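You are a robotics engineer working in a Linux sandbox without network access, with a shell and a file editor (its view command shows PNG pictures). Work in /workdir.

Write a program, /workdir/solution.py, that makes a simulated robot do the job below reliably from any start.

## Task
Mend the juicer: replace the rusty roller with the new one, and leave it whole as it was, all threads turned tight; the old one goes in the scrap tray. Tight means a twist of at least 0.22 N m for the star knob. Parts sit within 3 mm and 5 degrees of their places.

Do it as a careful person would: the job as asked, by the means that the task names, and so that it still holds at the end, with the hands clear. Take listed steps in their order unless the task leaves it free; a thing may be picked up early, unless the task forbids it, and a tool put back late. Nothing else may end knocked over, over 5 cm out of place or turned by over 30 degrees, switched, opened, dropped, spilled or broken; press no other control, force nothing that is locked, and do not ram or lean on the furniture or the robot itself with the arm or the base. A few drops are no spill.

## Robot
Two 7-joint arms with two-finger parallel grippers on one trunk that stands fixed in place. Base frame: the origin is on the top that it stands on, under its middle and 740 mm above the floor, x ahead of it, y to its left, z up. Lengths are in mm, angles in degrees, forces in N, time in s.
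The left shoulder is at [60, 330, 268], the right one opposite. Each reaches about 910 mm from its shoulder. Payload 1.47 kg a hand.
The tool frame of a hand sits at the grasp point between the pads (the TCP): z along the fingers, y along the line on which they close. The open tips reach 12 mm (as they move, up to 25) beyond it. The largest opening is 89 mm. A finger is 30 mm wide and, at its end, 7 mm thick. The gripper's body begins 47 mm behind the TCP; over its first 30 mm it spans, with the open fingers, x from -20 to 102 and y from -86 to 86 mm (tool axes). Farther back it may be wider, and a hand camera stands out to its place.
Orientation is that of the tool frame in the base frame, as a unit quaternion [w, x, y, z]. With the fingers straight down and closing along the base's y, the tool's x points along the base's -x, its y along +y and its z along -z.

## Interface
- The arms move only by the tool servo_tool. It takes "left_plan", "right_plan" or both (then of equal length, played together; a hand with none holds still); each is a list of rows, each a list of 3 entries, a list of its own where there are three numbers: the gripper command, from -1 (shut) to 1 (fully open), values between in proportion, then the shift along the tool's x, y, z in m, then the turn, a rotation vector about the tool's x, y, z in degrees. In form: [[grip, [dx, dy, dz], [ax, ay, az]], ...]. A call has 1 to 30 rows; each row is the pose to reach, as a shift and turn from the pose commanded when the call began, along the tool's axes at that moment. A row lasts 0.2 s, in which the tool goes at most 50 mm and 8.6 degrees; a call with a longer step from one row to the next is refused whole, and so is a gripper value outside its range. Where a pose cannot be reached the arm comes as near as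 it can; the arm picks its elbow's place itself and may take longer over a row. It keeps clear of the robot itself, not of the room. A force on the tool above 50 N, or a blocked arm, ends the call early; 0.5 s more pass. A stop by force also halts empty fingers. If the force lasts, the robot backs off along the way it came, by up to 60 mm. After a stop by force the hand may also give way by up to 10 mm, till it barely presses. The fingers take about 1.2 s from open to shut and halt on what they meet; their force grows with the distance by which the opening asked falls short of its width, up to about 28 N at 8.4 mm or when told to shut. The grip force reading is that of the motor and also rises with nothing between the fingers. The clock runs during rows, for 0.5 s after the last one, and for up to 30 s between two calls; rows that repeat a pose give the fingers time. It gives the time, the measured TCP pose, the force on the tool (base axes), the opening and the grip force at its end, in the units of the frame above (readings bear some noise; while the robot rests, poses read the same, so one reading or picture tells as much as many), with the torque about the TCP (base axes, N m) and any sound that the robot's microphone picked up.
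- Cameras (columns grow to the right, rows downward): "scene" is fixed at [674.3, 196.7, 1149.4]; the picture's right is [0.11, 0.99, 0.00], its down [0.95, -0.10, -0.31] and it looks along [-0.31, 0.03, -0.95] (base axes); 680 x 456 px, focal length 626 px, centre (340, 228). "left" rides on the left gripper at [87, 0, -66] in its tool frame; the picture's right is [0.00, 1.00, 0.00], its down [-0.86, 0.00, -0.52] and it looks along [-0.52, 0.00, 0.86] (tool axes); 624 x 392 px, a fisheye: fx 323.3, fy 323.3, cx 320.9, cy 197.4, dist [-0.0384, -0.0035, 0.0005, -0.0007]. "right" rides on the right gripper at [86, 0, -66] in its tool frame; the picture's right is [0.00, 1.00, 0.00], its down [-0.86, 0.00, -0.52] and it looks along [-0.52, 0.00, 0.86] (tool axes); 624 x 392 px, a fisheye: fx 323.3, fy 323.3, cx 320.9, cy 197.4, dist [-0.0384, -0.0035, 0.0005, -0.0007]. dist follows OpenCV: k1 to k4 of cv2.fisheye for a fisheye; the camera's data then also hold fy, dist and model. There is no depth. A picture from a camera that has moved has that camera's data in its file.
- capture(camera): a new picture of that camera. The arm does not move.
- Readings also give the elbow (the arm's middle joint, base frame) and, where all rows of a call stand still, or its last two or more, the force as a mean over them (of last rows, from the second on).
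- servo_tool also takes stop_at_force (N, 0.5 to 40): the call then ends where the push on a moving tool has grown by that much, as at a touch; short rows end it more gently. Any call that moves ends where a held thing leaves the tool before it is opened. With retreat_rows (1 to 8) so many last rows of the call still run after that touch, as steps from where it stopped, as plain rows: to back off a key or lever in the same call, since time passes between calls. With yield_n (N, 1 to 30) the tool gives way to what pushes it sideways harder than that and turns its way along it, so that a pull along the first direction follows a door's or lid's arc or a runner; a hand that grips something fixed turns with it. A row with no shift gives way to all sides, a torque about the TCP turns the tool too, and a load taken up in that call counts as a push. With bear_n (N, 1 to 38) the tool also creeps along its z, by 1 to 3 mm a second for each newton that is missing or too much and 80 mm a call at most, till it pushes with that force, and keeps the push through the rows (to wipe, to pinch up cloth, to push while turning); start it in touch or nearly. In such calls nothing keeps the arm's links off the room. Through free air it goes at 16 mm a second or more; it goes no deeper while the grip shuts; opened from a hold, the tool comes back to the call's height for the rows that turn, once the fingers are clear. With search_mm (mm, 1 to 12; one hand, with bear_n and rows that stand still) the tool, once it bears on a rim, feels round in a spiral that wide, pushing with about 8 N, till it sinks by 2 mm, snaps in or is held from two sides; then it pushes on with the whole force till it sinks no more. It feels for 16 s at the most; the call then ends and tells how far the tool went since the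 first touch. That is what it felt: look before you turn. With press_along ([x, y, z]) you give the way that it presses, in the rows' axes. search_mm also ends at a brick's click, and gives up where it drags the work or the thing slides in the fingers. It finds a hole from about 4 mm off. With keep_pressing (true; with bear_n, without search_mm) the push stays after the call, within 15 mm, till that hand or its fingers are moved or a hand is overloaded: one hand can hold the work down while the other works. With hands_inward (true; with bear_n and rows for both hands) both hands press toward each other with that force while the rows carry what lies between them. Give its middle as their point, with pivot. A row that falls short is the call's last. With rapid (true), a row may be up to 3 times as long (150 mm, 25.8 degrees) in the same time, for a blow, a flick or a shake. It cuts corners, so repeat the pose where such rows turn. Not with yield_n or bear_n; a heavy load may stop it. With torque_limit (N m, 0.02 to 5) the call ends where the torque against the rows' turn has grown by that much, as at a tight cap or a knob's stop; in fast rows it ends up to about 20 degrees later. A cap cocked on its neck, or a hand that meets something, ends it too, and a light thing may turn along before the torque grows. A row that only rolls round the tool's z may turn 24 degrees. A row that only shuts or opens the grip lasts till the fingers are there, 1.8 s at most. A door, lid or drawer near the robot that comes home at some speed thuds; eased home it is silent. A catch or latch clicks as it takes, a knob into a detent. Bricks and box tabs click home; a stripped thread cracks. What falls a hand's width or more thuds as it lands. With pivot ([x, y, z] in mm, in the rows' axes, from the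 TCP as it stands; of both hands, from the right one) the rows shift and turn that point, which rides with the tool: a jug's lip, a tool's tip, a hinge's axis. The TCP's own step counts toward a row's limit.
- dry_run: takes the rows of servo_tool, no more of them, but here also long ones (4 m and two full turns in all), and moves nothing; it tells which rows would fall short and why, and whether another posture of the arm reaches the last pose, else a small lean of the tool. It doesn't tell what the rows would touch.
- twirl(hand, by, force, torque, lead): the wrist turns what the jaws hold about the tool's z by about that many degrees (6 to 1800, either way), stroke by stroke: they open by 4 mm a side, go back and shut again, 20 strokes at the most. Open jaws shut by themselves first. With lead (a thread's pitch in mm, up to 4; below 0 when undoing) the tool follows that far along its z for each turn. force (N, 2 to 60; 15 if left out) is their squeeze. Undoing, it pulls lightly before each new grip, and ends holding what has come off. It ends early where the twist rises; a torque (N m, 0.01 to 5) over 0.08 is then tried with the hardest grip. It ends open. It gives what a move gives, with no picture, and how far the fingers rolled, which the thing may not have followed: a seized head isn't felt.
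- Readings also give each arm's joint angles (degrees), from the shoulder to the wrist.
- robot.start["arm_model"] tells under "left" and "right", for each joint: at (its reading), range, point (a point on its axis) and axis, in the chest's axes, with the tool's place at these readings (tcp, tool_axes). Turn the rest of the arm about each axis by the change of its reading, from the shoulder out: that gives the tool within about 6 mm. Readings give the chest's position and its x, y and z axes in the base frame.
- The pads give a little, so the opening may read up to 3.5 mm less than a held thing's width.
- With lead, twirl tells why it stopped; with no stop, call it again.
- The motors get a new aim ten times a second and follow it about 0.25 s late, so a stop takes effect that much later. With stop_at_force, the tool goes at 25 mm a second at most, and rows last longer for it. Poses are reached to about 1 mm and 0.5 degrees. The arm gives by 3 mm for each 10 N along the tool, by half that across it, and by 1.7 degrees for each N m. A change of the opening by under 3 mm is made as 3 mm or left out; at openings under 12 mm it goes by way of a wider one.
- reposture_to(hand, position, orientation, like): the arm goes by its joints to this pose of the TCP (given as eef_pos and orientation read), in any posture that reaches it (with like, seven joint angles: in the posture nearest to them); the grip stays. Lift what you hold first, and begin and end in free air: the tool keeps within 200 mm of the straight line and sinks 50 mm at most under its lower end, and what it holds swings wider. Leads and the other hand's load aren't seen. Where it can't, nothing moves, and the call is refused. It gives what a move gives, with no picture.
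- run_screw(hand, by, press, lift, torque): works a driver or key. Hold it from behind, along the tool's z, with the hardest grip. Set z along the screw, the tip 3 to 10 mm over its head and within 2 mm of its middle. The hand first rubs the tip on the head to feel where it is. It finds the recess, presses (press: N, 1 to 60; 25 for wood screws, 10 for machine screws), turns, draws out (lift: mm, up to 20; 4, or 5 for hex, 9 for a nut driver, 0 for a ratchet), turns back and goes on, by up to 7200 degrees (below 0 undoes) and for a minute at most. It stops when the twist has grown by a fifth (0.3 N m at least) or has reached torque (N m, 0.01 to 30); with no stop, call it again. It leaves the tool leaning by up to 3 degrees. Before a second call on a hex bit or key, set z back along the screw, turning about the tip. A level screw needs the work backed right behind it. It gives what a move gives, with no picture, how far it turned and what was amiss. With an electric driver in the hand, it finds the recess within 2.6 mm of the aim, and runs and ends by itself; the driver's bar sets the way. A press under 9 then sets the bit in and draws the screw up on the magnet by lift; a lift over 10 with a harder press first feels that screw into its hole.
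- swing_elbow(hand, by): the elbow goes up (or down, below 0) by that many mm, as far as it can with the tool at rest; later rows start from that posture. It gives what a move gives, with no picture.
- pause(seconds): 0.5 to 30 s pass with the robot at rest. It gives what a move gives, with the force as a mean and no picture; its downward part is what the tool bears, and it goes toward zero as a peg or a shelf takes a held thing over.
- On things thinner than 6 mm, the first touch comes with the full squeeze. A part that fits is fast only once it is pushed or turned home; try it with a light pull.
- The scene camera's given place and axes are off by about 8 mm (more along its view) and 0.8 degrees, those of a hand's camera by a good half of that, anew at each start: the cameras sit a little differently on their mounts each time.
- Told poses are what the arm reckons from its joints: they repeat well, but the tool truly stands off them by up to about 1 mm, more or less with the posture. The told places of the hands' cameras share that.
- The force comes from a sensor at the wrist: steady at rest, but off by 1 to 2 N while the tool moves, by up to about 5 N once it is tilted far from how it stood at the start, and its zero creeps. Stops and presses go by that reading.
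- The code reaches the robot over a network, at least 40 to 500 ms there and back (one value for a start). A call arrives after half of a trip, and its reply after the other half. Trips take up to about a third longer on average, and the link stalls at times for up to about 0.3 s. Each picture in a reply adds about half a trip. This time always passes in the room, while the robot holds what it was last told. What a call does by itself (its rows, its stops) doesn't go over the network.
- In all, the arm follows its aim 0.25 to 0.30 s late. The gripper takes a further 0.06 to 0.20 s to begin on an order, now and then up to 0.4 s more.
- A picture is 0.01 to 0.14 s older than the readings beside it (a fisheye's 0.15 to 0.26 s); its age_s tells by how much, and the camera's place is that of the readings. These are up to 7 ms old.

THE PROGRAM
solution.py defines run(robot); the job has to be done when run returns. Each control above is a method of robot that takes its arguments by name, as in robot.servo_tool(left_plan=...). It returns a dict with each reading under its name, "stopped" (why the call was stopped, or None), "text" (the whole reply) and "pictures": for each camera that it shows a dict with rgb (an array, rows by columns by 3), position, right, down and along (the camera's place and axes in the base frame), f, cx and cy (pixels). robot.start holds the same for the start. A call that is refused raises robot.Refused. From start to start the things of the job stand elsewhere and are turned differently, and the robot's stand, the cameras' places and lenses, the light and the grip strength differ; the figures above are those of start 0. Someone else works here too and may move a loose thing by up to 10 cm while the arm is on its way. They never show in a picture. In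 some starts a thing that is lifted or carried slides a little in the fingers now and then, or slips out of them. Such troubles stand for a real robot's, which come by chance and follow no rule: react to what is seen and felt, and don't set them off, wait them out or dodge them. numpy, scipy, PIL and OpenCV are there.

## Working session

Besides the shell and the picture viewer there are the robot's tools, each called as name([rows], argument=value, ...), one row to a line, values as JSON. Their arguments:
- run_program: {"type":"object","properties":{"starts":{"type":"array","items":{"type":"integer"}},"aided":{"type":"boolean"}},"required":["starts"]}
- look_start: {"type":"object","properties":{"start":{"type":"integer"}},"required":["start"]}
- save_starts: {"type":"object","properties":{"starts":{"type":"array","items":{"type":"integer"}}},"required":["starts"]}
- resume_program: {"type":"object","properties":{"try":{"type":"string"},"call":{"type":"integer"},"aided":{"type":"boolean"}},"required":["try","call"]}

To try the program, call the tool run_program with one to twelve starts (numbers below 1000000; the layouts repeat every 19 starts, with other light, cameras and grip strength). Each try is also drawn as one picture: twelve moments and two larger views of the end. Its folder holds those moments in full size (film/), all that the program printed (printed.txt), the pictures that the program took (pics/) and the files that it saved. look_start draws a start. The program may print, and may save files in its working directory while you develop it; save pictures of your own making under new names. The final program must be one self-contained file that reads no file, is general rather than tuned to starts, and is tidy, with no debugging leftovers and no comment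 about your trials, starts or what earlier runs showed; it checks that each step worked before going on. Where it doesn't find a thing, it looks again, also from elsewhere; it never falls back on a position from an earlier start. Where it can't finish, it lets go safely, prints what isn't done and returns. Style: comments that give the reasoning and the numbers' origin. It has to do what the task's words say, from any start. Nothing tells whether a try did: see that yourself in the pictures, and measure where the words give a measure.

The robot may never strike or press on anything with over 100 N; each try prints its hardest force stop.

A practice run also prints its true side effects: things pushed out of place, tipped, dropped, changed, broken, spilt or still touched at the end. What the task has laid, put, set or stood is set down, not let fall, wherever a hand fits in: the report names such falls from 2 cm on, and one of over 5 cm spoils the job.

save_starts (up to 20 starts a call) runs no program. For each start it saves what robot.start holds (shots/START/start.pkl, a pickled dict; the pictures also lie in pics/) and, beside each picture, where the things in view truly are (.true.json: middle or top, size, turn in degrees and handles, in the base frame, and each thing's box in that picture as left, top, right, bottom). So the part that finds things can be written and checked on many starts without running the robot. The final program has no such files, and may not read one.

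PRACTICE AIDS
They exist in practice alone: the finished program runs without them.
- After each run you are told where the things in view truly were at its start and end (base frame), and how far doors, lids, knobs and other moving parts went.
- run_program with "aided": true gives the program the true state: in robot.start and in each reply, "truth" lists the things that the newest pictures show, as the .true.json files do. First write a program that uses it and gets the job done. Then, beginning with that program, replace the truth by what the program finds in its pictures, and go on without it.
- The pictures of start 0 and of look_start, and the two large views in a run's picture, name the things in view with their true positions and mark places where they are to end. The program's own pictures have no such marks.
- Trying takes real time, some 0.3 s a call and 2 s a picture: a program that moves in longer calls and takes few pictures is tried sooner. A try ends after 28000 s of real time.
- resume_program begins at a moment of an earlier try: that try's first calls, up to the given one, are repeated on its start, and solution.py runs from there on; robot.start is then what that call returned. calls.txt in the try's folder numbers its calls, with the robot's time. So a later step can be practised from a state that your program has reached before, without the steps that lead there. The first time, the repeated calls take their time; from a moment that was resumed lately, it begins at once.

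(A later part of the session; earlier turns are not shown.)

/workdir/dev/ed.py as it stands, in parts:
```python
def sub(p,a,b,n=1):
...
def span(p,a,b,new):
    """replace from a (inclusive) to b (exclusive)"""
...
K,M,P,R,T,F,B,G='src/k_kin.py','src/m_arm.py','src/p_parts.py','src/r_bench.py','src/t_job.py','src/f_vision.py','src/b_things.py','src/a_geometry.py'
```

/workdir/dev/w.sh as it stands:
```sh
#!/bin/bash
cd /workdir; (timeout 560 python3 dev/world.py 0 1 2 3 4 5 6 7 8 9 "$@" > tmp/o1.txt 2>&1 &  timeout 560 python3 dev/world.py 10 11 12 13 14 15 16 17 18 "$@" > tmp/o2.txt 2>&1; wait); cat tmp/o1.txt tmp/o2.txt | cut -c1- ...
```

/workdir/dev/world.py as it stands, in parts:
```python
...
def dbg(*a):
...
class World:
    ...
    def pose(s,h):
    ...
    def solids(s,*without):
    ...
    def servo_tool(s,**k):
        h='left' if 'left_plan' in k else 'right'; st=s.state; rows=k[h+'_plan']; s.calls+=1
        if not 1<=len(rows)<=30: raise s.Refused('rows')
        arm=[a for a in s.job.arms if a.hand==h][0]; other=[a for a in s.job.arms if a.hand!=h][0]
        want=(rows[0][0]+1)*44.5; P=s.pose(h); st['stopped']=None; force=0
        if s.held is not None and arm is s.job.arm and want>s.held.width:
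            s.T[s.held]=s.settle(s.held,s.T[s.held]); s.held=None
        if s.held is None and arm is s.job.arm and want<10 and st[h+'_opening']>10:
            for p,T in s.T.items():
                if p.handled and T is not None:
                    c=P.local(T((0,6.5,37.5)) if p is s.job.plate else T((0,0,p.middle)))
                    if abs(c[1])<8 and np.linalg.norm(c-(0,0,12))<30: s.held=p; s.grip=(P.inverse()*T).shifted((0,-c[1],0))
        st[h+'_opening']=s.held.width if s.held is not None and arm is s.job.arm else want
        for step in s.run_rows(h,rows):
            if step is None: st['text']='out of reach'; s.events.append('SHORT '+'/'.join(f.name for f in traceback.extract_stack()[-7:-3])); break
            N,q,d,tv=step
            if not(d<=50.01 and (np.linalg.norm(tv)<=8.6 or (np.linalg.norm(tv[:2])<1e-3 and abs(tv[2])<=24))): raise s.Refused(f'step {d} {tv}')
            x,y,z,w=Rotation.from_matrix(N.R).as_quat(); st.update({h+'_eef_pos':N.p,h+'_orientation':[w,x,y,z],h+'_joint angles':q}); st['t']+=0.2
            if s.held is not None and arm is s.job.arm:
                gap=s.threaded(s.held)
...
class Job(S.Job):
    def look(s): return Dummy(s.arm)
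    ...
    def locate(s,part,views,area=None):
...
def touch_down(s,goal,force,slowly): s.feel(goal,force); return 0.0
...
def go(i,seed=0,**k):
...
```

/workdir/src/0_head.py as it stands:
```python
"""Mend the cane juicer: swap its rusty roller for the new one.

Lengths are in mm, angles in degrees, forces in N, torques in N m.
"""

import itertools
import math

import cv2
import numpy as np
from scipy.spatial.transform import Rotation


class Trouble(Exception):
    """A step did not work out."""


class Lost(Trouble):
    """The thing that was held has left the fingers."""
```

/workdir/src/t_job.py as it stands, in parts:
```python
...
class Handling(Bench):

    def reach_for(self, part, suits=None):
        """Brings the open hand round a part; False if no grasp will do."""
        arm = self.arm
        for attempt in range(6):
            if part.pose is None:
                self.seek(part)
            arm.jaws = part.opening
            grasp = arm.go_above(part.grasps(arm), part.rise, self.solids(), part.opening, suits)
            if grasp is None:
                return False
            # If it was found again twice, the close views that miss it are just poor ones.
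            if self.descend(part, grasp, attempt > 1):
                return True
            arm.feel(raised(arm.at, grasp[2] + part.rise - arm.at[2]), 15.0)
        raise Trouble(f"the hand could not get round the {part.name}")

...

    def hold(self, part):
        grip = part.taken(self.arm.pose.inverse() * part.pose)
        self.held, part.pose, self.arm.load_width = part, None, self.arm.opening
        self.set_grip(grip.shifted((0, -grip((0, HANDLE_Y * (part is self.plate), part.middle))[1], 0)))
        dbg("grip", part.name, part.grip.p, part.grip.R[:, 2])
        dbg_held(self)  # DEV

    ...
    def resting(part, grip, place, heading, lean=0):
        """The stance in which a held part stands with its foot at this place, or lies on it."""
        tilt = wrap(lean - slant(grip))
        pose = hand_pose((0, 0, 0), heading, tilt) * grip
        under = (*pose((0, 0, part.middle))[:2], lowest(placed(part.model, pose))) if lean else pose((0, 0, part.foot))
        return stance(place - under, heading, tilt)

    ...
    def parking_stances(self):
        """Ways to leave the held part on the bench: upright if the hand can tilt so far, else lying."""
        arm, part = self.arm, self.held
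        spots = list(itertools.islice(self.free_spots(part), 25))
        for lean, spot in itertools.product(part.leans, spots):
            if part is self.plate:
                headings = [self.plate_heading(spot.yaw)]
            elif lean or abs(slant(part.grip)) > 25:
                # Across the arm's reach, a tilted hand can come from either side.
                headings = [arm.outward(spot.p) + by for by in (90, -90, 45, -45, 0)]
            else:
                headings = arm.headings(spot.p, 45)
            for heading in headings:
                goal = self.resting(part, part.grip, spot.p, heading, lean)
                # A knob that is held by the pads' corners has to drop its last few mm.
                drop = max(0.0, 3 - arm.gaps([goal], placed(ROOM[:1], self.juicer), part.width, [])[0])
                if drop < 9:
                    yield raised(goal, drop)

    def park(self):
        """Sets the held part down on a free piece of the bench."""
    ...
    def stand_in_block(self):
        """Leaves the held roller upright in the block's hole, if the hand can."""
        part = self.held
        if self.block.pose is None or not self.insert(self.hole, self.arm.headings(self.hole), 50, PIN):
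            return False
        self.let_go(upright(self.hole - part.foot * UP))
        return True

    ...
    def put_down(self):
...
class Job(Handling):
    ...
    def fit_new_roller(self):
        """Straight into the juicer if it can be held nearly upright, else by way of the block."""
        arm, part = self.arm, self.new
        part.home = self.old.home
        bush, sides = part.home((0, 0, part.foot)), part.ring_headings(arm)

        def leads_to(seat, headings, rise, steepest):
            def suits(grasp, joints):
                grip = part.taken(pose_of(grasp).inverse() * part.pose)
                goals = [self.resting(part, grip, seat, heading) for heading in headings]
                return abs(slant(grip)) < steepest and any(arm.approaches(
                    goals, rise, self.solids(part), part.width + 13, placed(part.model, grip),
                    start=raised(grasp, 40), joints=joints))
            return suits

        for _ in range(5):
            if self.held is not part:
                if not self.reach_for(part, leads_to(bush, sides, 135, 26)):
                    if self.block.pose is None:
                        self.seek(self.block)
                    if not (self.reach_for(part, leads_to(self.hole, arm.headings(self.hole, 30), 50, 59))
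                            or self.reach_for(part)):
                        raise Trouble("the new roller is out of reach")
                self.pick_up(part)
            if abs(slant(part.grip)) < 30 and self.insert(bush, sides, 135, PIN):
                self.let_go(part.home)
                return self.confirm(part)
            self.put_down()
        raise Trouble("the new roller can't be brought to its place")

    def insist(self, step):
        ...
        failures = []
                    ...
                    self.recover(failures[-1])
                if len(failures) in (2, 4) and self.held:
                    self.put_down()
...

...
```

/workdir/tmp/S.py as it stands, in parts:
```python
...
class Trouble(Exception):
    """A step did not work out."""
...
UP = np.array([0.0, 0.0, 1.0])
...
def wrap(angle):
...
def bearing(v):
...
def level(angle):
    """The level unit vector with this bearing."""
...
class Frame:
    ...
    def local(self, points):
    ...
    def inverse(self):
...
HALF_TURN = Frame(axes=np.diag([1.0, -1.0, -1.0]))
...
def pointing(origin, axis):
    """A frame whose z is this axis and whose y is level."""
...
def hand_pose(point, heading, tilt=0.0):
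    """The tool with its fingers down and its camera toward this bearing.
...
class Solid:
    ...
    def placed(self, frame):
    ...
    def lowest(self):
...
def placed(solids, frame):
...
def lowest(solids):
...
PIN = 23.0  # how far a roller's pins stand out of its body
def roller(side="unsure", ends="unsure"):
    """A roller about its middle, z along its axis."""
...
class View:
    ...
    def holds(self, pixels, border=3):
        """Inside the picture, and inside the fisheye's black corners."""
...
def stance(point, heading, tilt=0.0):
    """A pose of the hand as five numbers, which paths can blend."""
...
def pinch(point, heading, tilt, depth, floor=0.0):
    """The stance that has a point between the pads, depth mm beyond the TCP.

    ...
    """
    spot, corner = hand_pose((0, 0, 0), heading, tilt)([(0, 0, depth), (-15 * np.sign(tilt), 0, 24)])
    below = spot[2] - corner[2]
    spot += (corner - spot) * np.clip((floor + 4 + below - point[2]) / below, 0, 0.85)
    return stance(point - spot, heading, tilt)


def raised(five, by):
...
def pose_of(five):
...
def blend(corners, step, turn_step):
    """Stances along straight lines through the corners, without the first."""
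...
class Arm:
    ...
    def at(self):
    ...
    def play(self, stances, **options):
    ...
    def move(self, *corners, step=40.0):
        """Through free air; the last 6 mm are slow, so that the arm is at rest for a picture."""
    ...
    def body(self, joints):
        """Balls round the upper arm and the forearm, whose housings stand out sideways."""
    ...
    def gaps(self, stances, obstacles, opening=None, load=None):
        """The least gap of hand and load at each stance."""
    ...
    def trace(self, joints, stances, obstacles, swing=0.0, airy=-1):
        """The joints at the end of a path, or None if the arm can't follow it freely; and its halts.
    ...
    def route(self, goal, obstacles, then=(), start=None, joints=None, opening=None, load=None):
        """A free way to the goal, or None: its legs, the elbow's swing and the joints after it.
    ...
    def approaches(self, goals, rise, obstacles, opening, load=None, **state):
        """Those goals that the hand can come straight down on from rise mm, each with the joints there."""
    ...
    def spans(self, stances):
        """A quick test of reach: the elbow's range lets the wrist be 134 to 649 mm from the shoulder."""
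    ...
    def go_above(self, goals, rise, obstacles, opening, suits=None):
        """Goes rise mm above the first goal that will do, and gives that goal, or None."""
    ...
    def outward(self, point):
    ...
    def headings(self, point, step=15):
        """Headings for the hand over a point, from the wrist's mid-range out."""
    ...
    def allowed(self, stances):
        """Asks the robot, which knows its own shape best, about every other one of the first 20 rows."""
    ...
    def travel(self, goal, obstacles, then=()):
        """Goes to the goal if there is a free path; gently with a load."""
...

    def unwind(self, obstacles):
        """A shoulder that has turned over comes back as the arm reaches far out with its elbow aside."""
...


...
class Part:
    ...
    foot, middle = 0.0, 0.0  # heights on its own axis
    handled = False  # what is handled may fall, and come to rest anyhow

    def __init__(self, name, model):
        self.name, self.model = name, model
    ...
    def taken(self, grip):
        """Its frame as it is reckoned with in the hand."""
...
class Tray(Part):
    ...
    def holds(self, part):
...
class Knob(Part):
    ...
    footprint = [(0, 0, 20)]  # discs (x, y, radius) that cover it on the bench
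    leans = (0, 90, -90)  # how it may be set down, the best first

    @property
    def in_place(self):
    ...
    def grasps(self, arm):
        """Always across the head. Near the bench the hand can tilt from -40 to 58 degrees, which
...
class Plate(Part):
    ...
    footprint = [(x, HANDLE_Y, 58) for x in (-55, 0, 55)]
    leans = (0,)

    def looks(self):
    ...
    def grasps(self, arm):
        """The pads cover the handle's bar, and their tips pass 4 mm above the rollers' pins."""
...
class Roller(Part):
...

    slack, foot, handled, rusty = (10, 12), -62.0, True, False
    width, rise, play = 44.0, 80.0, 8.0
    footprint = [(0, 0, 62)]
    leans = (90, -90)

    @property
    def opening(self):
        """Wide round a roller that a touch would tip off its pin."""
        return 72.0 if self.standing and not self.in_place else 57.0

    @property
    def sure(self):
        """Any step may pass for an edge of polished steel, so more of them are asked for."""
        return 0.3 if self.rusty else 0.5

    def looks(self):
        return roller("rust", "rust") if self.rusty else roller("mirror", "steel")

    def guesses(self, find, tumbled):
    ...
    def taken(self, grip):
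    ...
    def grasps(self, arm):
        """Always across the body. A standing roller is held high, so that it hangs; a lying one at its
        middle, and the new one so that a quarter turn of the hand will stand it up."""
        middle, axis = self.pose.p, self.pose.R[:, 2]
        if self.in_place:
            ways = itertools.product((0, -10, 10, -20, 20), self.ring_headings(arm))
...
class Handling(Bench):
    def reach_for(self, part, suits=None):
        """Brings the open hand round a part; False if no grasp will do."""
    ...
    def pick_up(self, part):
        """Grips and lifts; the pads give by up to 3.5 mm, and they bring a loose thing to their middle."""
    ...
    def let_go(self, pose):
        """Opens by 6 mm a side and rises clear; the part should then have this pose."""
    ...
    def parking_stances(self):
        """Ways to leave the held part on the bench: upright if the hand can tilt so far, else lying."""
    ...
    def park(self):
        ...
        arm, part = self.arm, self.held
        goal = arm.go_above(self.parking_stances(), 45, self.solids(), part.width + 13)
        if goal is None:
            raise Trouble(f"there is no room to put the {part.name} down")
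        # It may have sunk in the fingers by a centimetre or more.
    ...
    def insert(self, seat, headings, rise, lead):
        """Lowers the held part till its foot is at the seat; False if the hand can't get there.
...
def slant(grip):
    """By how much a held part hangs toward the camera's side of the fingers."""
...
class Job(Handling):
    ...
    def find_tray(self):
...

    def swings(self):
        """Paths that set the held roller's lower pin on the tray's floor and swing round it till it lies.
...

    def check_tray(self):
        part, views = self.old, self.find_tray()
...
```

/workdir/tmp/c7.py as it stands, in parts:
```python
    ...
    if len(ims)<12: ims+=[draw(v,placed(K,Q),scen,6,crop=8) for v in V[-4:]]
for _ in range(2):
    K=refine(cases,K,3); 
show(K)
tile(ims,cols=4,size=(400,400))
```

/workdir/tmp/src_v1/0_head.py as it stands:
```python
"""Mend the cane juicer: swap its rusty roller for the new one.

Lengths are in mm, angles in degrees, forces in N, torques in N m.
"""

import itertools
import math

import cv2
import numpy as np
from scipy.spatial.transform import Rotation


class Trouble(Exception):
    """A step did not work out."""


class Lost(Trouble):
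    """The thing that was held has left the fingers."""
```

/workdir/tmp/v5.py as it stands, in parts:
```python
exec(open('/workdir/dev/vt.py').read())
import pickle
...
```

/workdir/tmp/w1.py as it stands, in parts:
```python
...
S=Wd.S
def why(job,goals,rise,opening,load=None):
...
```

```bash
cd /workdir; cat dev/ed.py; cat > tmp/e.py <<'EOF'
import sys; sys.path.insert(0,'/workdir/dev')
from ed import *
span(T,"    def swings(self):","    def check_tray(self):",'''    def swings(self, grip):
        """Paths that set a held roller's lower pin on the tray's floor and swing round it till it lies.

        The roller pivots between the pads, so the hand keeps its tilt. With each path come the roller's leans.
        """
        tray, pad = self.tray.pose, np.array([0.0, 0.0, 14.0])
        for skew, side, way, held in itertools.product((0, 15, -15, 30, -30), (0, 180), (1, -1), (grip, grip * HALF_TURN)):
            along = level(tray.yaw + side + skew)
            heading, hangs = bearing(way * along), slant(held)
            length = (pad - held((0, 0, self.old.foot))) @ held.R[:, 2]
            for tilt in (way * 90 - hangs, way * 30, way * 18, way * 42, -way * 18, -way * 30):
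                first = way * (hangs + tilt)
                if -40 < tilt < 58 and 15 <= first <= 90.1:
                    path, leans = [], np.radians(np.linspace(first, 90, int(90.1 - first) // 3 + 1))
                    for cos, sin in zip(np.cos(leans), np.sin(leans)):
                        # It rests on the pin's rounded end, and at last on the body's rim.
                        height = max(length * cos + 4 * sin, (length - PIN) * cos + 22 * sin)
                        point = tray((0, 0, 4)) + (60 - length * sin) * along + height * UP
                        path.append(stance(hand_pose(point, heading, tilt)(-pad), heading, tilt))
                    yield path, way * leans

    def free_swings(self, grip, **state):
        """Those swings that the arm can get to, follow and rise from."""
        arm, obstacles = self.arm, self.solids(self.old)
        for path, leans in self.swings(grip):
            clear = [raised(path[-1], by) for by in (25, 50, 80)]
            if (arm.spans(path) and arm.gaps(path + clear, obstacles, 57, []).min() > 2 and arm.route(
                    raised(path[0], 50), obstacles, path[::5] + [path[-1], clear[-1]], opening=self.old.width,
                    load=placed(self.old.model, grip), **state)):
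                yield path, leans

    def lay_in_tray(self):
        arm, part, tray, self.laid = self.arm, self.held, self.tray, False
        for _ in range(3):
            planned = tray.pose
            for path, leans in self.free_swings(part.grip):
                if arm.travel(raised(path[0], 50), self.solids(), path[::5] + [path[-1], raised(path[-1], 80)]):
                    break
            else:
                raise Trouble("the scrap tray is out of reach")
            if not self.locate(tray, [self.look()]):
                self.find_tray()
            if np.linalg.norm(tray.pose.p - planned.p) < 8 and abs(wrap(2 * (tray.pose.yaw - planned.yaw))) < 16:
                break
        else:
            raise Trouble("the scrap tray does not stay in one place")
        sunk = arm.touch_down(path[0], 4.0, 20.0)
        dbg("tray touch", sunk, path[0][3:], len(path))
        if not -8 < sunk < 25:
            raise Trouble("the tray's floor was not felt")
        # A roller that has sunk in the fingers swings on a longer arm.
        longer, along = sunk / max(math.cos(leans[0]), 0.5), level(path[0][3])
        path = [five + (*longer * (math.cos(lean) * UP - (math.sin(lean) - math.sin(leans[0])) * along), 0, 0)
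                for five, lean in zip(path, leans)]
        arm.play(path[1:], stop_at_force=20)
        dbg("swung", arm.force, arm.pose.p - path[-1][:3])
        if len(path) > 1 and arm.pose.p[2] > path[-1][2] + 12:
            raise Trouble("the rusty roller did not lie down in the tray")
        self.laid = True
        self.let_go(pointing(tray.pose((0, 0, 26)), along))

    def scrap(self):
        """A roller that has fallen into the tray is taken up again and laid there, if it can be."""
        part = self.old

        def leads_to_tray(grasp, joints):
            grip = part.taken(pose_of(grasp).inverse() * part.pose)
            return part.in_place or any(self.free_swings(grip, start=raised(grasp, 40), joints=joints))

        self.find_tray()
        if self.held is not part and not (self.laid and self.tray.holds(part)):
            if self.reach_for(part, leads_to_tray) or self.reach_for(part):
                self.pick_up(part)
            elif not self.tray.holds(part):
                raise Trouble("the rusty roller is out of reach")
        if self.held is part:
            self.lay_in_tray()
        self.check_tray()

''')
EOF
python3 tmp/e.py; timeout 500 python3 dev/world.py 3 8 9 slip=0.7 mover=0.02 jitter=3 seed=1 | cut -c1-260 & V=1 timeout 500 python3 dev/world.py 5 6 slip=0.7 mover=0.02 jitter=3 seed=1 | cut -c1-200 | uniq; wait
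```

```text
def sub(p,a,b,n=1):
    p='/workdir/'+p; s=open(p).read(); assert s.count(a)>=1,(p,a); open(p,'w').write(s.replace(a,b) if n==0 else s.replace(a,b,n))
def span(p,a,b,new):
    """replace from a (inclusive) to b (exclusive)"""
    p='/workdir/'+p; s=open(p).read(); i=s.index(a); j=s.index(b,i+1) if b else len(s); open(p,'w').write(s[:i]+new+s[j:])
K,M,P,R,T,F,B,G='src/k_kin.py','src/m_arm.py','src/p_parts.py','src/r_bench.py','src/t_job.py','src/f_vision.py','src/b_things.py','src/a_geometry.py'
STEP finding the juicer and its parts
juicer [ 312.5 -323.1    0. ] -45.0 0.7 8 [0. 0. 0.] [0. 0. 0.] coarse off [ 1.7 -6.5  0. ]
rust [1.0, 0.0, 0.0]
STEP taking off the first star knob
!! ['move new roller [181.   99.1  41. ]']
grip star knob [-0.  0. 30.] [ 0. -0. -1.]
!! drop star knob [-38.9  85.4  17. ] z0
TROUBLE the thing slipped out of the fingers ['<lambda>', 'take_off', 'stand_up', 'park', 'go_above', 'travel', 'move', 'play', 'call']
grip star knob [ 9.7  0.  35. ] [-0.6 -0.  -0.8]
parked star knob 0.0 [108.2 -36. ]
STEP taking off the second star knob
grip star knob [ 0. -0. 30.] [ 0.  0. -1.]
parked star knob 0.0 [36.1  0. ]
STEP lifting off the cheek plate
grip cheek plate [ 0.   6.5 49. ] [-0. -0. -1.]
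!! drop cheek plate [  59.2 -131.4    0. ] z1
TROUBLE the thing slipped out of the fingers ['lift_plate', 'park', 'go_above', 'travel', 'move', 'play', 'call']
grip cheek plate [ 0.   6.5 49. ] [ 0.  0. -1.]
parked cheek plate 0.0 [-45.   0.]
STEP putting the rusty roller in the scrap tray
grip rusty roller [ 0.  0. 33.] [ 0.  0. -1.]
!! drop rusty roller [-256.1  -74.1   22. ] z0
TROUBLE the thing slipped out of the fingers ['scrap', 'lay_in_tray', 'travel', 'move', 'play', 'call']
TROUBLE the rusty roller is out of reach ['scrap']
5 1 FAILED putting the rusty roller in the scrap tray: the rusty roller is out of reach NOT OK t=574 cpu=13 rep=57,2.0,33 worst=3.8  ['move new roller [181.   99.1  41. ]', 'drop star knob [-38.9  85.
     TROUBLE the thing slipped out of the fingers ['<lambda>', 'take_off', 'stand_up', 'park', 'go_above', 'travel', 'move', 'play', 'call'] 
     TROUBLE the thing slipped out of the fingers ['lift_plate', 'park', 'go_above', 'travel', 'move', 'play', 'call'] 
     TROUBLE the thing slipped out of the fingers ['scrap', 'lay_in_tray', 'travel', 'move', 'play', 'call'] 
     TROUBLE the rusty roller is out of reach ['scrap']
STEP finding the juicer and its parts
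juicer [ 312.5 -323.1    0. ] -45.0 0.7 8 [0. 0. 0.] [0. 0. 0.] coarse off [ 1.7 -6.5  0. ]
rust [1.0, 0.0, 0.0]
STEP taking off the first star knob
!! ['move new roller [ 276.9 -178.3   62. ]']
grip star knob [ 0. -0. 30.] [ 0.  0. -1.]
!! drop star knob [ 22.7 -93.8  27. ] z-1
TROUBLE the thing slipped out of the fingers ['<lambda>', 'take_off', 'stand_up', 'park', 'go_above', 'travel', 'move', 'play', 'call']
grip star knob [ 4.   0.  10.8] [-0.8 -0.   0.6]
parked star knob 0.0 [-125.3  -36. ]
grip star knob [20.7  0.  10.5] [-1. -0.  0.]
parked star knob 0.0 [-125.3    0. ]
grip star knob [20.7  0.  10.5] [-1. -0.  0.]
parked star knob 0.0 [-125.3    0. ]
grip star knob [20.8  0.  10.5] [-1. -0.  0.]
parked star knob 0.0 [-125.3    0. ]
grip star knob [20.8  0.  10.5] [-1. -0.  0.]
TROUBLE a star knob could not be stood up ['<lambda>', 'take_off', 'stand_up']
parked star knob 0.0 [-125.3    0. ]
grip star knob [20.8  0.  10.5] [-1. -0.  0.]
parked star knob 0.0 [-125.3    0. ]
grip star knob [20.8  0.  10.5] [-1. -0.  0.]
parked star knob 0.0 [-125.3    0. ]
!! ['move star knob [ 131.1 -192.6   17. ]']
grip star knob [-20.7   0.   10.5] [ 1. -0.  0.]
parked star knob 0.0 [-125.3    0. ]
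grip star knob [ 9.7 -0.  35. ] [-0.6  0.  -0.8]
parked star knob 0.0 [-125.3  -36. ]
STEP taking off the second star knob
grip star knob [ 0. -0. 30.] [ 0.  0. -1.]
parked star knob 0.0 [42.7  0. ]
STEP lifting off the cheek plate
grip cheek plate [ 0.   6.5 49. ] [ 0. -0. -1.]
parked cheek plate 0.0 [-45.   0.]
STEP putting the rusty roller in the scrap tray
grip rusty roller [-0.  0. 33.] [-0. -0. -1.]
!! drop rusty roller [-62.9 -82.2  22. ] z0
TROUBLE the thing slipped out of the fingers ['scrap', 'lay_in_tray', 'travel', 'move', 'play', 'call']
!! ['move cheek plate [108.1 160.7   0. ]']
TROUBLE the rusty roller is out of reach ['scrap']
6 1 FAILED putting the rusty roller in the scrap tray: the rusty roller is out of reach NOT OK t=895 cpu=28 rep=101,1.6,38 worst=3.0  ['move new roller [ 276.9 -178.3   62. ]', 'drop star knob [ 22.7 
     TROUBLE the thing slipped out of the fingers ['<lambda>', 'take_off', 'stand_up', 'park', 'go_above', 'travel', 'move', 'play', 'call'] 
     TROUBLE a star knob could not be stood up ['<lambda>', 'take_off', 'stand_up'] 
     TROUBLE the thing slipped out of the fingers ['scrap', 'lay_in_tray', 'travel', 'move', 'play', 'call'] 
     TROUBLE the rusty roller is out of reach ['scrap']
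3 1 DONE ok t=1177 cpu=37 rep=102,2.4,61 worst=3.0  ['move new roller [-86.4 143.2  62. ]', 'drop star knob [ 90.1 129.2  27. ] z-1', 'move star knob [196.1 115.6  17. ]', 'move star knob [202.1 193.1  17. ]', 'drop star knob [  86.5 -128.    27. ] z-1', 'move
8 1 DONE ok t=1037 cpu=25 rep=78,3.0,48 worst=2.7  ['move new roller [297.7 185.3  22. ]', 'drop rusty roller [-240.6  142.9   22. ] z0', 'drop new roller [ 41.3 -99.5  22. ] z0', 'move cheek plate [ 155.7 -159.4    0. ]', 'move star knob [109.6 104.2   0. ]',
9 1 DONE ok t=1337 cpu=33 rep=107,3.6,66 worst=3.0  ['move new roller [ 358.9 -114.6   22. ]', 'drop rusty roller [-268.5  122.2   22. ] z0', 'move new roller [ 386.9 -155.7   22. ]', 'move star knob [159.2 124.7   0. ]', 'move star knob [215.2 145.4   0. ]', 
```

```bash
cd /workdir; cat > tmp/e.py <<'EOF'
import sys; sys.path.insert(0,'/workdir/dev')
from ed import *
sub('src/0_head.py',"import itertools\n","import copy\nimport itertools\n")
sub(T,'''        goal = arm.go_above(self.parking_stances(), 45, self.solids(), part.width + 13)
        if goal is None:
''','''
        def leads_on(goal, joints):
            """What is left lying should lie so that the next grip can stand it up."""
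            left = copy.copy(part)
            left.pose = pose_of(goal) * part.grip
            return left.standing or any(arm.approaches(
                left.grasps(arm)[:part.righting], part.rise, self.solids(), part.opening, [],
                start=raised(goal, 45), joints=joints))

        stances = list(self.parking_stances())
        goal = arm.go_above(stances, 45, self.solids(), part.width + 13, leads_on)
        if goal is None:
            goal = arm.go_above(stances, 45, self.solids(), part.width + 13)
        if goal is None:
''')
sub(P,'''    leans = (0, 90, -90)  # how it may be set down, the best first
''','''    leans = (0, 90, -90)  # how it may be set down, the best first
    righting = 3  # so many of its first grasps, when it lies, serve to stand it up
''')
sub(P,'''    leans = (90, -90)
''','''    leans, righting = (90, -90), 10
''')
sub(P,'''    leans = (0,)
''','''    leans, righting = (0,), 8
''')
EOF
python3 tmp/e.py; timeout 500 python3 dev/world.py 6 7 slip=0.7 mover=0.02 jitter=3 seed=1 | cut -c1-260 & V=1 timeout 500 python3 dev/world.py 18 slip=0.7 mover=0.02 jitter=3 seed=1 | cut -c1-200 | uniq; wait
```

```text
STEP finding the juicer and its parts
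juicer [241.5 257.    0. ] -135.0 0.7 8 [0. 0. 0.] [0. 0. 0.] coarse off [ 1.7 -6.5  0. ]
rust [1.0, 0.0, 0.0]
STEP taking off the first star knob
!! ['move new roller [ -81.6 -196.7   62. ]']
grip star knob [ 0.  0. 30.] [ 0.  0. -1.]
!! drop star knob [-206.  -149.2   27. ] z-1
TROUBLE the thing slipped out of the fingers ['<lambda>', 'take_off', 'stand_up', 'park', 'go_above', 'travel', 'move', 'play', 'call']
grip star knob [ 4.  -0.  10.8] [-0.8  0.   0.6]
parked star knob 0.0 [126.8 -36. ]
!! ['move star knob [-243.9 -119.1   17. ]']
grip star knob [ 9.7  0.  35. ] [-0.6 -0.  -0.8]
parked star knob 0.0 [ 81.8 -36. ]
STEP taking off the second star knob
TROUBLE a star knob is out of reach ['<lambda>', 'take_off']
18 1 FAILED taking off the second star knob: a star knob is out of reach NOT OK t=320 cpu=25 rep=44,2.0,56 worst=3.0  ['move new roller [ -81.6 -196.7   62. ]', 'drop star knob [-206.  -149.2   27. ] 
     TROUBLE the thing slipped out of the fingers ['<lambda>', 'take_off', 'stand_up', 'park', 'go_above', 'travel', 'move', 'play', 'call'] 
     TROUBLE a star knob is out of reach ['<lambda>', 'take_off']
6 1 DONE ok t=924 cpu=23 rep=74,1.6,32 worst=3.0  ['move new roller [ 276.9 -178.3   62. ]', 'drop star knob [ 22.7 -93.8  27. ] z-1', 'move star knob [ 92.3 -97.7   0. ]', 'move star knob [-118.4  175.9    0. ]', 'move star knob [-173.9  211.8    0. ]', 'move
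7 1 DONE ok t=1126 cpu=33 rep=110,2.0,53 worst=4.0  ['move new roller [281.5 180.7  22. ]', 'drop rusty roller [ 49.  102.6  22. ] z0', 'drop rusty roller [103.4 112.3  22. ] z0', 'drop new roller [285.8 155.3  22. ] z0', 'drop cheek plate [-139.5 -128.3    0.
```

```bash
cd /workdir; cat > tmp/w2.py <<'EOF'
import sys; sys.path.insert(0,'/workdir/tmp')
from w1 import *
job=Wd.go(18,1,slip=0.7,mover=0.02,jitter=3)
k=job.knobs[1]
why(job,k.grasps(job.arm)[:3],55,48)
print(job.juicer.local(job.arm.at[:3]), job.juicer.local(job.arm.foot))
EOF
timeout 500 python3 tmp/w2.py | cut -c1-330
```

```text
18 1 FAILED taking off the second star knob: a star knob is out of reach NOT OK t=320 cpu=21 rep=44,2.0,56 worst=3.0  ['move new roller [ -81.6 -196.7   62. ]', 'drop star knob [-206.  -149.2   27. ] z-1', 'move star knob [-243.9 -119.1   17. ]'] 
     TROUBLE the thing slipped out of the fingers ['<lambda>', 'take_off', 'stand_up', 'park', 'go_above', 'travel', 'move', 'play', 'call'] 
     TROUBLE a star knob is out of reach ['<lambda>', 'take_off']
at [285.8 510.   89.   81.8 -36. ] [ -87.7   43.7   46.6  110.   171.2  -67.3 -134.7] 347 outward 38.59724849930551
[182.1 197.6 161.  -47.3   0. ] rel 0 r 180.0 [174, 221, np.float64(6.5), np.float64(6.5), array([38.1, 34.9])]
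    [(220, 27, 1000000000, '0/14 q=[ -88.   44.   47.  110.  171.  -67. -135.]'), (220, 34, 1000000000, '0/16 q=[ -88.   44.   47.  110.  171.  -67. -135.]'), (220, 34, 1000000000, '0/18 q=[ -88.   44.   47.  110.  171.  -67. -135.]')] 0
[182.1 197.6 161.  -62.3   0. ] rel -15 r 180.0 [174, 221, np.float64(6.5), np.float64(6.5), array([38.1, 33.8])]
    [(220, 27, 1000000000, '0/15 q=[ -88.   44.   47.  110.  171.  -67. -135.]'), (220, 33, 1000000000, '0/17 q=[ -88.   44.   47.  110.  171.  -67. -135.]'), (220, 33, 1000000000, '0/19 q=[ -88.   44.   47.  110.  171.  -67. -135.]')] 0
[182.1 197.6 161.  -32.3   0. ] rel 15 r 180.0 [174, 221, np.float64(6.5), np.float64(6.5), array([38.1, 33.9])]
    [(220, 27, 1000000000, '0/13 q=[ -88.   44.   47.  110.  171.  -67. -135.]'), (220, 33, 1000000000, '0/15 q=[ -88.   44.   47.  110.  171.  -67. -135.]'), (220, 33, 1000000000, '0/17 q=[ -88.   44.   47.  110.  171.  -67. -135.]')] 0
[-210.2 -147.6   89. ] [  76.7 -179.8    0. ]
```

```bash
cd /workdir; cat > tmp/e.py <<'EOF'
import sys; sys.path.insert(0,'/workdir/dev')
from ed import *
sub(P,'''    handled = False  # what is handled may fall, and come to rest anyhow
''','''    handled = False  # what is handled may fall, and come to rest anyhow
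    endwise = False  # whether it is gripped by its end faces
''')
sub(P,'''    slack, foot, handled, rusty = (10, 12), -62.0, True, False
    width, rise, play = 44.0, 80.0, 8.0
    footprint = [(0, 0, 62)]
    leans, righting = (90, -90), 10

    @property
    def opening(self):
        """Wide round a roller that a touch would tip off its pin."""
        return 72.0 if self.standing and not self.in_place else 57.0
''','''    slack, foot, handled, rusty = (10, 12), -62.0, True, False
    rise, play, righting = 80.0, 8.0, 10
    footprint = [(0, 0, 62)]

    @property
    def width(self):
        return 78.0 if self.endwise else 44.0

    @property
    def opening(self):
        """Wide round a roller that a touch would tip off its pin."""
        return 89.0 if self.endwise else 72.0 if self.standing and not self.in_place else 57.0

    @property
    def leans(self):
        """Held endwise it lies at any tilt of the hand, so these are tilts then."""
        return (0, 25, -25) if self.endwise else (90, -90)
''')
sub(P,'''        """Always across the body. A standing roller is held high, so that it hangs; a lying one at its
        middle, and the new one so that a quarter turn of the hand will stand it up."""
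        middle, axis = self.pose.p, self.pose.R[:, 2]
''','''        """Across the body. A standing roller is held high, so that it hangs; a lying one at its middle,
        and the new one so that a quarter turn of the hand will stand it up. Endwise, the open tips stay
        3 mm off the pins; they go 4 mm further as they shut, and a pin lifts by as much."""
        middle, axis = self.pose.p, self.pose.R[:, 2]
        if self.endwise:
            return [pinch(middle, bearing(axis) + side, tilt, 12 + 4 + 6 + 2)
                    for tilt in (0, 15, -15, 30, -30, 45) for side in (90, -90) if axis[2] < 0.15]
''')
sub(P,'''3 mm off the pins; they go 4 mm further as they shut, and a pin lifts by as much."""''','''2 mm off the pins even after the 4 mm that they advance as they shut."""''')
sub(P,"Endwise, the open tips stay","Endwise, the tips stay")
sub(T,'''    def reach_for(self, part, suits=None):
        """Brings the open hand round a part; False if no grasp will do."""
        arm = self.arm
''','''    def reach_for(self, part, suits=None, endwise=False):
        """Brings the open hand round a part; False if no grasp will do."""
        arm, part.endwise = self.arm, endwise
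''')
sub(T,'''    def hold(self, part):''','''    def move_into_open(self, roller):
        """A roller that has rolled up against something leaves room for the fingers only at its ends."""
        if not self.reach_for(roller, endwise=True):
            raise Trouble(f"the {roller.name} is out of reach")
        self.pick_up(roller)
        self.park()

    def hold(self, part):''')
sub(T,'''        tilt = wrap(lean - slant(grip))
        pose = hand_pose((0, 0, 0), heading, tilt) * grip
        under = (*pose((0, 0, part.middle))[:2], lowest(placed(part.model, pose))) if lean else pose((0, 0, part.foot))
''','''        tilt = lean if part.endwise else wrap(lean - slant(grip))
        pose = hand_pose((0, 0, 0), heading, tilt) * grip
        under = pose((0, 0, part.foot))
        if lean or part.endwise:
            under = (*pose((0, 0, part.middle))[:2], lowest(placed(part.model, pose)))
''')
sub(T,"            elif lean or abs(slant(part.grip)) > 25:","            elif lean or part.endwise or abs(slant(part.grip)) > 25:")
sub(T,'''            left.pose = pose_of(goal) * part.grip
''','''            left.pose, left.endwise = pose_of(goal) * part.grip, False
''')
sub(T,"part.rise, self.solids(), part.opening, [],","part.rise, self.solids(), left.opening, [],")
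sub(T,"        if self.block.pose is None or not self.insert(","        if part.endwise or self.block.pose is None or not self.insert(")
sub(T,'''        if self.held is not part and not (self.laid and self.tray.holds(part)):
            if self.reach_for(part, leads_to_tray) or self.reach_for(part):
                self.pick_up(part)
            elif not self.tray.holds(part):
                raise Trouble("the rusty roller is out of reach")
        if self.held is part:
''','''        for _ in range(2):
            if self.held is not part and not (self.laid and self.tray.holds(part)):
                if self.reach_for(part, leads_to_tray):
                    self.pick_up(part)
                elif not self.tray.holds(part):
                    self.move_into_open(part)
        if self.held is part:
''')
sub(T,'''                            or self.reach_for(part)):
                        raise Trouble("the new roller is out of reach")
''','''                            or self.reach_for(part)):
                        self.move_into_open(part)
                        continue
''')
sub(T,'''        if not self.reach_for(roller, endwise=True):''','''        if not (self.reach_for(roller) or self.reach_for(roller, endwise=True)):''')
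sub(T,'''                    if not (self.reach_for(part, leads_to(self.hole, arm.headings(self.hole, 30), 50, 59))
                            or self.reach_for(part)):
''','''                    if not self.reach_for(part, leads_to(self.hole, arm.headings(self.hole, 30), 50, 59)):
''')
sub(T,'''        """A roller that has rolled up against something leaves room for the fingers only at its ends."""''','''        """Lays a roller where it can be taken better. One that has rolled up against something
        leaves room for the fingers only at its ends."""''')
sub(T,'''        self.pick_up(roller)
        self.park()''','''        self.pick_up(roller)
        self.put_down()''')
sub(T,'''                if len(failures) in (2, 4) and self.held:''','''                if self.held and (len(failures) in (2, 4) or self.held.endwise):''')
span(M,"    def unwind(self, obstacles):",None,'''    def loosen(self, obstacles):
        """Short free moves, the best of 80 chance ones each, till all joints are 25 degrees off their stops."""
        def leeway(joints):
            return -1.0 if joints is None else np.abs(self.linkage.range.T - joints).min()

        for _ in range(4):
            if leeway(self.joints) > 25:
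                break
            least, ways = min(self.gaps([self.at], obstacles)[0] - 1, 17), []
            for change in self.dice.normal((0, 0, 20, 0, 0), (40, 40, 30, 25, 20), (80, 5)):
                path = blend([self.at, self.at + change], 12.0, 6.0)
                if self.gaps(path, obstacles).min() > least and self.spans(path):
                    ways.append((leeway(self.trace(self.joints, path, obstacles)[0]), path))
            gain, path = max(ways, key=lambda way: way[0], default=(0.0, None))
            if gain > leeway(self.joints) + 3 and self.allowed(path):
                self.move(path[-1], step=20.0)

    def unwind(self, obstacles):
        """A shoulder that has turned over comes back as the arm reaches far out with its elbow aside."""
        self.loosen(obstacles)
        for by in (0, 20, -20, 40, -40, 60, -60):
            heading = self.outward(self.at) + by
            if abs(self.joints[2]) > 90:
                self.travel(stance(self.foot + 560 * level(heading) + 300 * UP, heading), obstacles)
''')
sub('dev/world.py',"if s.held is not None and arm is s.job.arm and want>s.held.width:","if s.held is not None and arm is s.job.arm and want>s.w:")
sub('dev/world.py',"s.held=p; s.grip=","s.held=p; s.w=p.width; s.grip=")
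EOF
python3 tmp/e.py; grep -n "def fit_new_roller" -A36 src/t_job.py | tail -20; dev/w.sh slip=0.7 mover=0.02 jitter=3 seed=1 | cut -c1-170
```

```text
521-                if not self.reach_for(part, leads_to(bush, sides, 135, 26)):
522-                    if self.block.pose is None:
523-                        self.seek(self.block)
524-                    if not self.reach_for(part, leads_to(self.hole, arm.headings(self.hole, 30), 50, 59)):
525-                        self.move_into_open(part)
526-                        continue
527-                self.pick_up(part)
528-            if abs(slant(part.grip)) < 30 and self.insert(bush, sides, 135, PIN):
529-                self.let_go(part.home)
530-                return self.confirm(part)
531-            self.put_down()
532-        raise Trouble("the new roller can't be brought to its place")
533-
534-    def insist(self, step):
535-        """Tries a step up to six times. A grip that has failed twice is given up for a new one."""
536-        failures = []
537-        while True:
538-            try:
539-                if failures:
540-                    self.recover(failures[-1])
0 1 DONE ok t=1012 cpu=22 rep=105,2.0,58 worst=2.8  ['move new roller [227.6 -77.4  62. ]', 'drop star knob [ 29.6 114.1  27. ] z-1', 'move star knob [-179.4 -196.1    0.
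1 1 DONE ok t=973 cpu=27 rep=70,1.7,37 worst=3.0  ['move new roller [ 274.5 -110.6   62. ]', 'move new roller [233.5 -69.2  62. ]', 'move star knob [-57.6 115.3   0. ]', 
2 1 DONE ok t=766 cpu=10 rep=38,2.9,31 worst=3.9  ['move new roller [269.1 -48.2  62. ]', 'move star knob [154.9 199.2   0. ]']
3 1 DONE ok t=1104 cpu=20 rep=106,1.6,39 worst=3.0  ['move new roller [-86.4 143.2  62. ]', 'drop star knob [ 90.1 129.2  27. ] z-1', 'drop new roller [-73.4 122.5  22. ]
4 1 DONE ok t=1132 cpu=18 rep=127,1.9,46 worst=-33.9 hand stand_up/park/touch_down/feel/play ['move new roller [ 31.6 178.5  62. ]', 'drop star knob [-69.4 165.4  27. ] z
/workdir/tmp/S.py:651: RuntimeWarning: divide by zero encountered in scalar divide
  spot += (corner - spot) * np.clip((floor + 4 + below - point[2]) / below, 0, 0.85)
5 1 FAILED putting the rusty roller in the scrap tray: the rusty roller is out of reach NOT OK t=574 cpu=10 rep=57,2.0,33 worst=3.8  ['move new roller [181.   99.1  41. ]
     TROUBLE the thing slipped out of the fingers ['<lambda>', 'take_off', 'stand_up', 'park', 'go_above', 'travel', 'move', 'play', 'call'] 
     TROUBLE the thing slipped out of the fingers ['lift_plate', 'park', 'go_above', 'travel', 'move', 'play', 'call'] 
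     TROUBLE the thing slipped out of the fingers ['scrap', 'lay_in_tray', 'travel', 'move', 'play', 'call'] 
     TROUBLE the rusty roller is out of reach ['scrap', 'move_into_open']
6 1 DONE ok t=924 cpu=17 rep=74,1.6,32 worst=3.0  ['move new roller [ 276.9 -178.3   62. ]', 'drop star knob [ 22.7 -93.8  27. ] z-1', 'move star knob [ 92.3 -97.7   0. ]
7 1 DONE ok t=1101 cpu=30 rep=99,2.0,37 worst=4.0  ['move new roller [281.5 180.7  22. ]', 'drop rusty roller [ 49.  102.6  22. ] z0', 'drop rusty roller [103.4 112.3  22
8 1 DONE ok t=1037 cpu=17 rep=78,3.0,48 worst=2.7  ['move new roller [297.7 185.3  22. ]', 'drop rusty roller [-240.6  142.9   22. ] z0', 'drop new roller [ 41.3 -99.5  2
9 1 DONE ok t=1030 cpu=17 rep=77,3.6,66 worst=2.9  ['move new roller [ 358.9 -114.6   22. ]', 'drop rusty roller [-268.5  122.2   22. ] z0', 'move new roller [ 386.9 -155
10 1 DONE ok t=1037 cpu=16 rep=88,2.0,43 worst=3.0  ['move new roller [ 383.6 -130.9   62. ]', 'drop star knob [ -9.3 145.6  27. ] z-1', 'move star knob [-24.4 177.7   0.
11 1 DONE ok t=849 cpu=11 rep=58,1.5,31 worst=3.5  ['move new roller [ 192.7 -217.1   62. ]', 'drop rusty roller [117.  124.3  22. ] z0', 'move star knob [187.8 118.7   0
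12 1 DONE ok t=1121 cpu=18 rep=67,1.9,36 worst=3.0  ['move new roller [300.9 -92.8  62. ]', 'drop star knob [-26.9 111.   27. ] z-1', 'drop cheek plate [-114.8 -171.6    
13 1 DONE ok t=755 cpu=10 rep=35,1.7,34 worst=3.9  ['move new roller [113.8 118.8  62. ]', 'move star knob [-85.2 199.7   0. ]']
14 1 DONE ok t=1116 cpu=20 rep=110,2.3,37 worst=-17.5 hand take/reach_for/descend/feel/play ['move new roller [  36.4 -200.9   62. ]', 'drop star knob [ 89.9 -99.3  27. ]
15 1 DONE ok t=1086 cpu=17 rep=95,1.7,39 worst=3.0  ['move new roller [110.4 152.4  62. ]', 'drop star knob [-122.1  134.    27. ] z-1', 'move star knob [-142.9  211.8   
16 1 DONE ok t=1101 cpu=18 rep=98,1.6,42 worst=3.0  ['move new roller [ 81.4 146.1  62. ]', 'drop star knob [-142.5  142.    27. ] z-1', 'move star knob [-108.   207.6   
17 1 DONE ok t=867 cpu=18 rep=53,1.6,52 worst=3.9  ['move new roller [ 249.6 -116.9   22. ]', 'drop cheek plate [-138.1 -201.6    0. ] z1', 'move star knob [ 99.4 216.   
18 1 FAILED taking off the second star knob: there is no room to put the star knob down NOT OK t=851 cpu=271 rep=49,2.0,56 worst=3.0  ['move new roller [ -81.6 -196.7   6
     TROUBLE the thing slipped out of the fingers ['<lambda>', 'take_off', 'stand_up', 'park', 'go_above', 'travel', 'move', 'play', 'call'] 
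     TROUBLE a star knob is out of reach ['<lambda>', 'take_off'] 
     TROUBLE there is no room to put the star knob down ['<lambda>', 'take_off', 'stand_up', 'park'] 
     TROUBLE there is no room to put the star knob down ['put_down', 'park']
```

```bash
cd /workdir; cat > tmp/e.py <<'EOF'
import sys; sys.path.insert(0,'/workdir/dev')
from ed import *
sub(P,"return [pinch(middle, bearing(axis) + side, tilt, 12 + 4 + 6 + 2)","return [pinch(middle, bearing(axis) + side, tilt, 12 + 4 + 6 + 2, -50)")
sub(M,"""    below = spot[2] - corner[2]
""","""    below = max(spot[2] - corner[2], 0.1)
""")
sub(P,", 12 + 4 + 6 + 2, -50)",", 12 + 4 + 6 + 2)")
EOF
python3 tmp/e.py; cat > tmp/w2.py <<'EOF'
import sys; sys.path.insert(0,'/workdir/tmp')
from w1 import *
Wd.Job.insist=lambda s,step,o=Wd.Job.insist: o(s,step)
job=Wd.go(5,1,slip=0.7,mover=0.02,jitter=3)
k=job.old; k.endwise=True
why(job,k.grasps(job.arm)[:6],80,89)
print(job.juicer.local(job.arm.at[:3]), job.juicer.local(job.arm.foot), job.juicer.local(k.pose.p),job.juicer.R.T@k.pose.R[:,2])
EOF
cat > tmp/w3.py <<'EOF'
import sys; sys.path.insert(0,'/workdir/tmp')
from w1 import *
def dbg(*a):
    if a[0]=='TROUBLE' and 'no room' in str(a[1]): raise KeyboardInterrupt
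S.dbg=dbg
try: Wd.go(18,1,slip=0.7,mover=0.02,jitter=3)
except KeyboardInterrupt: pass
job=Wd.W.job
st=list(job.parking_stances()); print(len(st))
why(job,st[:2],45,47)
print(job.juicer.local(job.arm.at[:3]), job.juicer.local(job.arm.foot))
EOF
(timeout 500 python3 tmp/w2.py | tail -14| cut -c1-250) & timeout 500 python3 tmp/w3.py | cut -c1-330 > tmp/o3.txt; wait; cat tmp/o3.txt
```

```text
at [ 135.2 -101.5  230.   108.     0. ] [ 77.8 -48.9  -4.8 155.3  -3.8  73.5 -32.3] 266 outward 71.78287891827307
[  78.7 -194.4   46.    27.5    0. ] rel -55 r 137.0 [66, 122, np.float64(5.4), np.float64(5.6), array([117.4,  12.4])]
    [(121, 12, 182, '8/11 q=[ 61. -87.  18. 177.  18.  90.  35.]'), (121, 12, 186, '9/12 q=[ 60. -86.  18. 175.  18.  91.  34.]'), (121, 12, 187, '11/14 q=[ 59. -87.  19. 175.  19.  91.  33.]')] 0
[  78.7 -194.4   46.  -152.5    0. ] rel 125 r 137.0 [66, 122, np.float64(5.4), np.float64(5.6), array([117.4,  12.4])]
    [(121, 12, 177, '9/12 q=[ 104.  -87.  -20.  177.  -19.   91. -104.]'), (121, 12, 176, '10/13 q=[ 106.  -87.  -19.  175.  -19.   92. -104.]'), (121, 12, 175, '12/15 q=[ 106.  -87.  -20.  175.  -20.   92. -103.]')] 0
[  73.2 -197.2   45.2   27.5   15. ] rel -57 r 134.0 [39, 99, np.float64(3.8), np.float64(-6.2), array([117.4,  -6.2])]
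    [(98, -6, 169, '7/11 q=[  66. -104.   29.  174.   20.   98.   39.]'), (98, -6, 176, '8/12 q=[  63. -102.   27.  171.   18.   99.   37.]'), (98, -6, 175, '10/14 q=[  61. -103.   27.  171.   19.   99.   36.]')] 0
[  84.2 -191.5   45.2 -152.5   15. ] rel 127 r 141.0 [117, 158, np.float64(5.4), np.float64(5.6), array([117.4,  27.4])]
    [(157, 27, 179, '10/12 q=[ 100.  -73.  -40.  175.  -25.   82. -113.]'), (157, 27, 178, '11/13 q=[ 101.  -73.  -41.  175.  -26.   82. -113.]'), (157, 27, 178, '13/15 q=[ 102.  -74.  -42.  175.  -27.   83. -112.]')] 0
[  84.2 -191.5   45.2   27.5  -15. ] rel -53 r 141.0 [117, 158, np.float64(5.4), np.float64(5.6), array([117.4,  32.2])]
    [(157, 32, 174, '9/11 q=[ 57. -61.   9. 176.  17.  78.  28.]'), (157, 32, 178, '10/12 q=[ 56. -61.  10. 176.  17.  79.  27.]'), (157, 32, 185, '12/14 q=[ 55. -61.  11. 176.  18.  79.  26.]')] 0
[  73.2 -197.2   45.2 -152.5  -15. ] rel 123 r 134.0 [39, 99, np.float64(3.8), np.float64(-6.2), array([117.4,  -6.2])]
    [(98, -6, 164, '8/12 q=[114. -91.  -0. 174. -15.  96. -95.]'), (98, -6, 166, '9/13 q=[114. -89.  -0. 171. -15.  97. -95.]'), (98, -6, 165, '11/15 q=[115. -89.  -1. 172. -16.  97. -95.]')] 0
[-282.1   31.3  230. ] [-173.6 -183.6    0. ] [-256.3  -74.3   22. ] [ 1.  -0.3  0. ]
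175
at [182.2 197.1 196.  -17.3  -0. ] [  67.7  -26.1  -14.1  146.7  172.8  -59.  -138.6] 204 outward -47.40703006776776
[227.4  16.6  30.  -61.9   0. ] rel 0 r 355.0 [279, 284, np.float64(7.2), np.float64(14.7), array([18.5, 39.7])]
    [(203, 18, 1000000000, '0/8 q=[  68.  -26.  -14.  147.  173.  -59. -139.]'), (203, 18, 1000000000, '0/9 q=[  68.  -26.  -14.  147.  173.  -59. -139.]'), (203, 18, 1000000000, '0/11 q=[  68.  -26.  -14.  147.  173.  -59. -139.]')] 0
[ 227.4   16.6   30.  -106.9    0. ] rel -45 r 355.0 [279, 284, np.float64(7.2), np.float64(14.7), array([18.5, 40.5])]
    [(203, 18, 1000000000, '0/10 q=[  68.  -26.  -14.  147.  173.  -59. -139.]'), (203, 18, 1000000000, '0/11 q=[  68.  -26.  -14.  147.  173.  -59. -139.]'), (203, 18, 1000000000, '0/13 q=[  68.  -26.  -14.  147.  173.  -59. -139.]')] 0
[ 84.3   0.4 196. ] [  76.7 -179.8    0. ]
```

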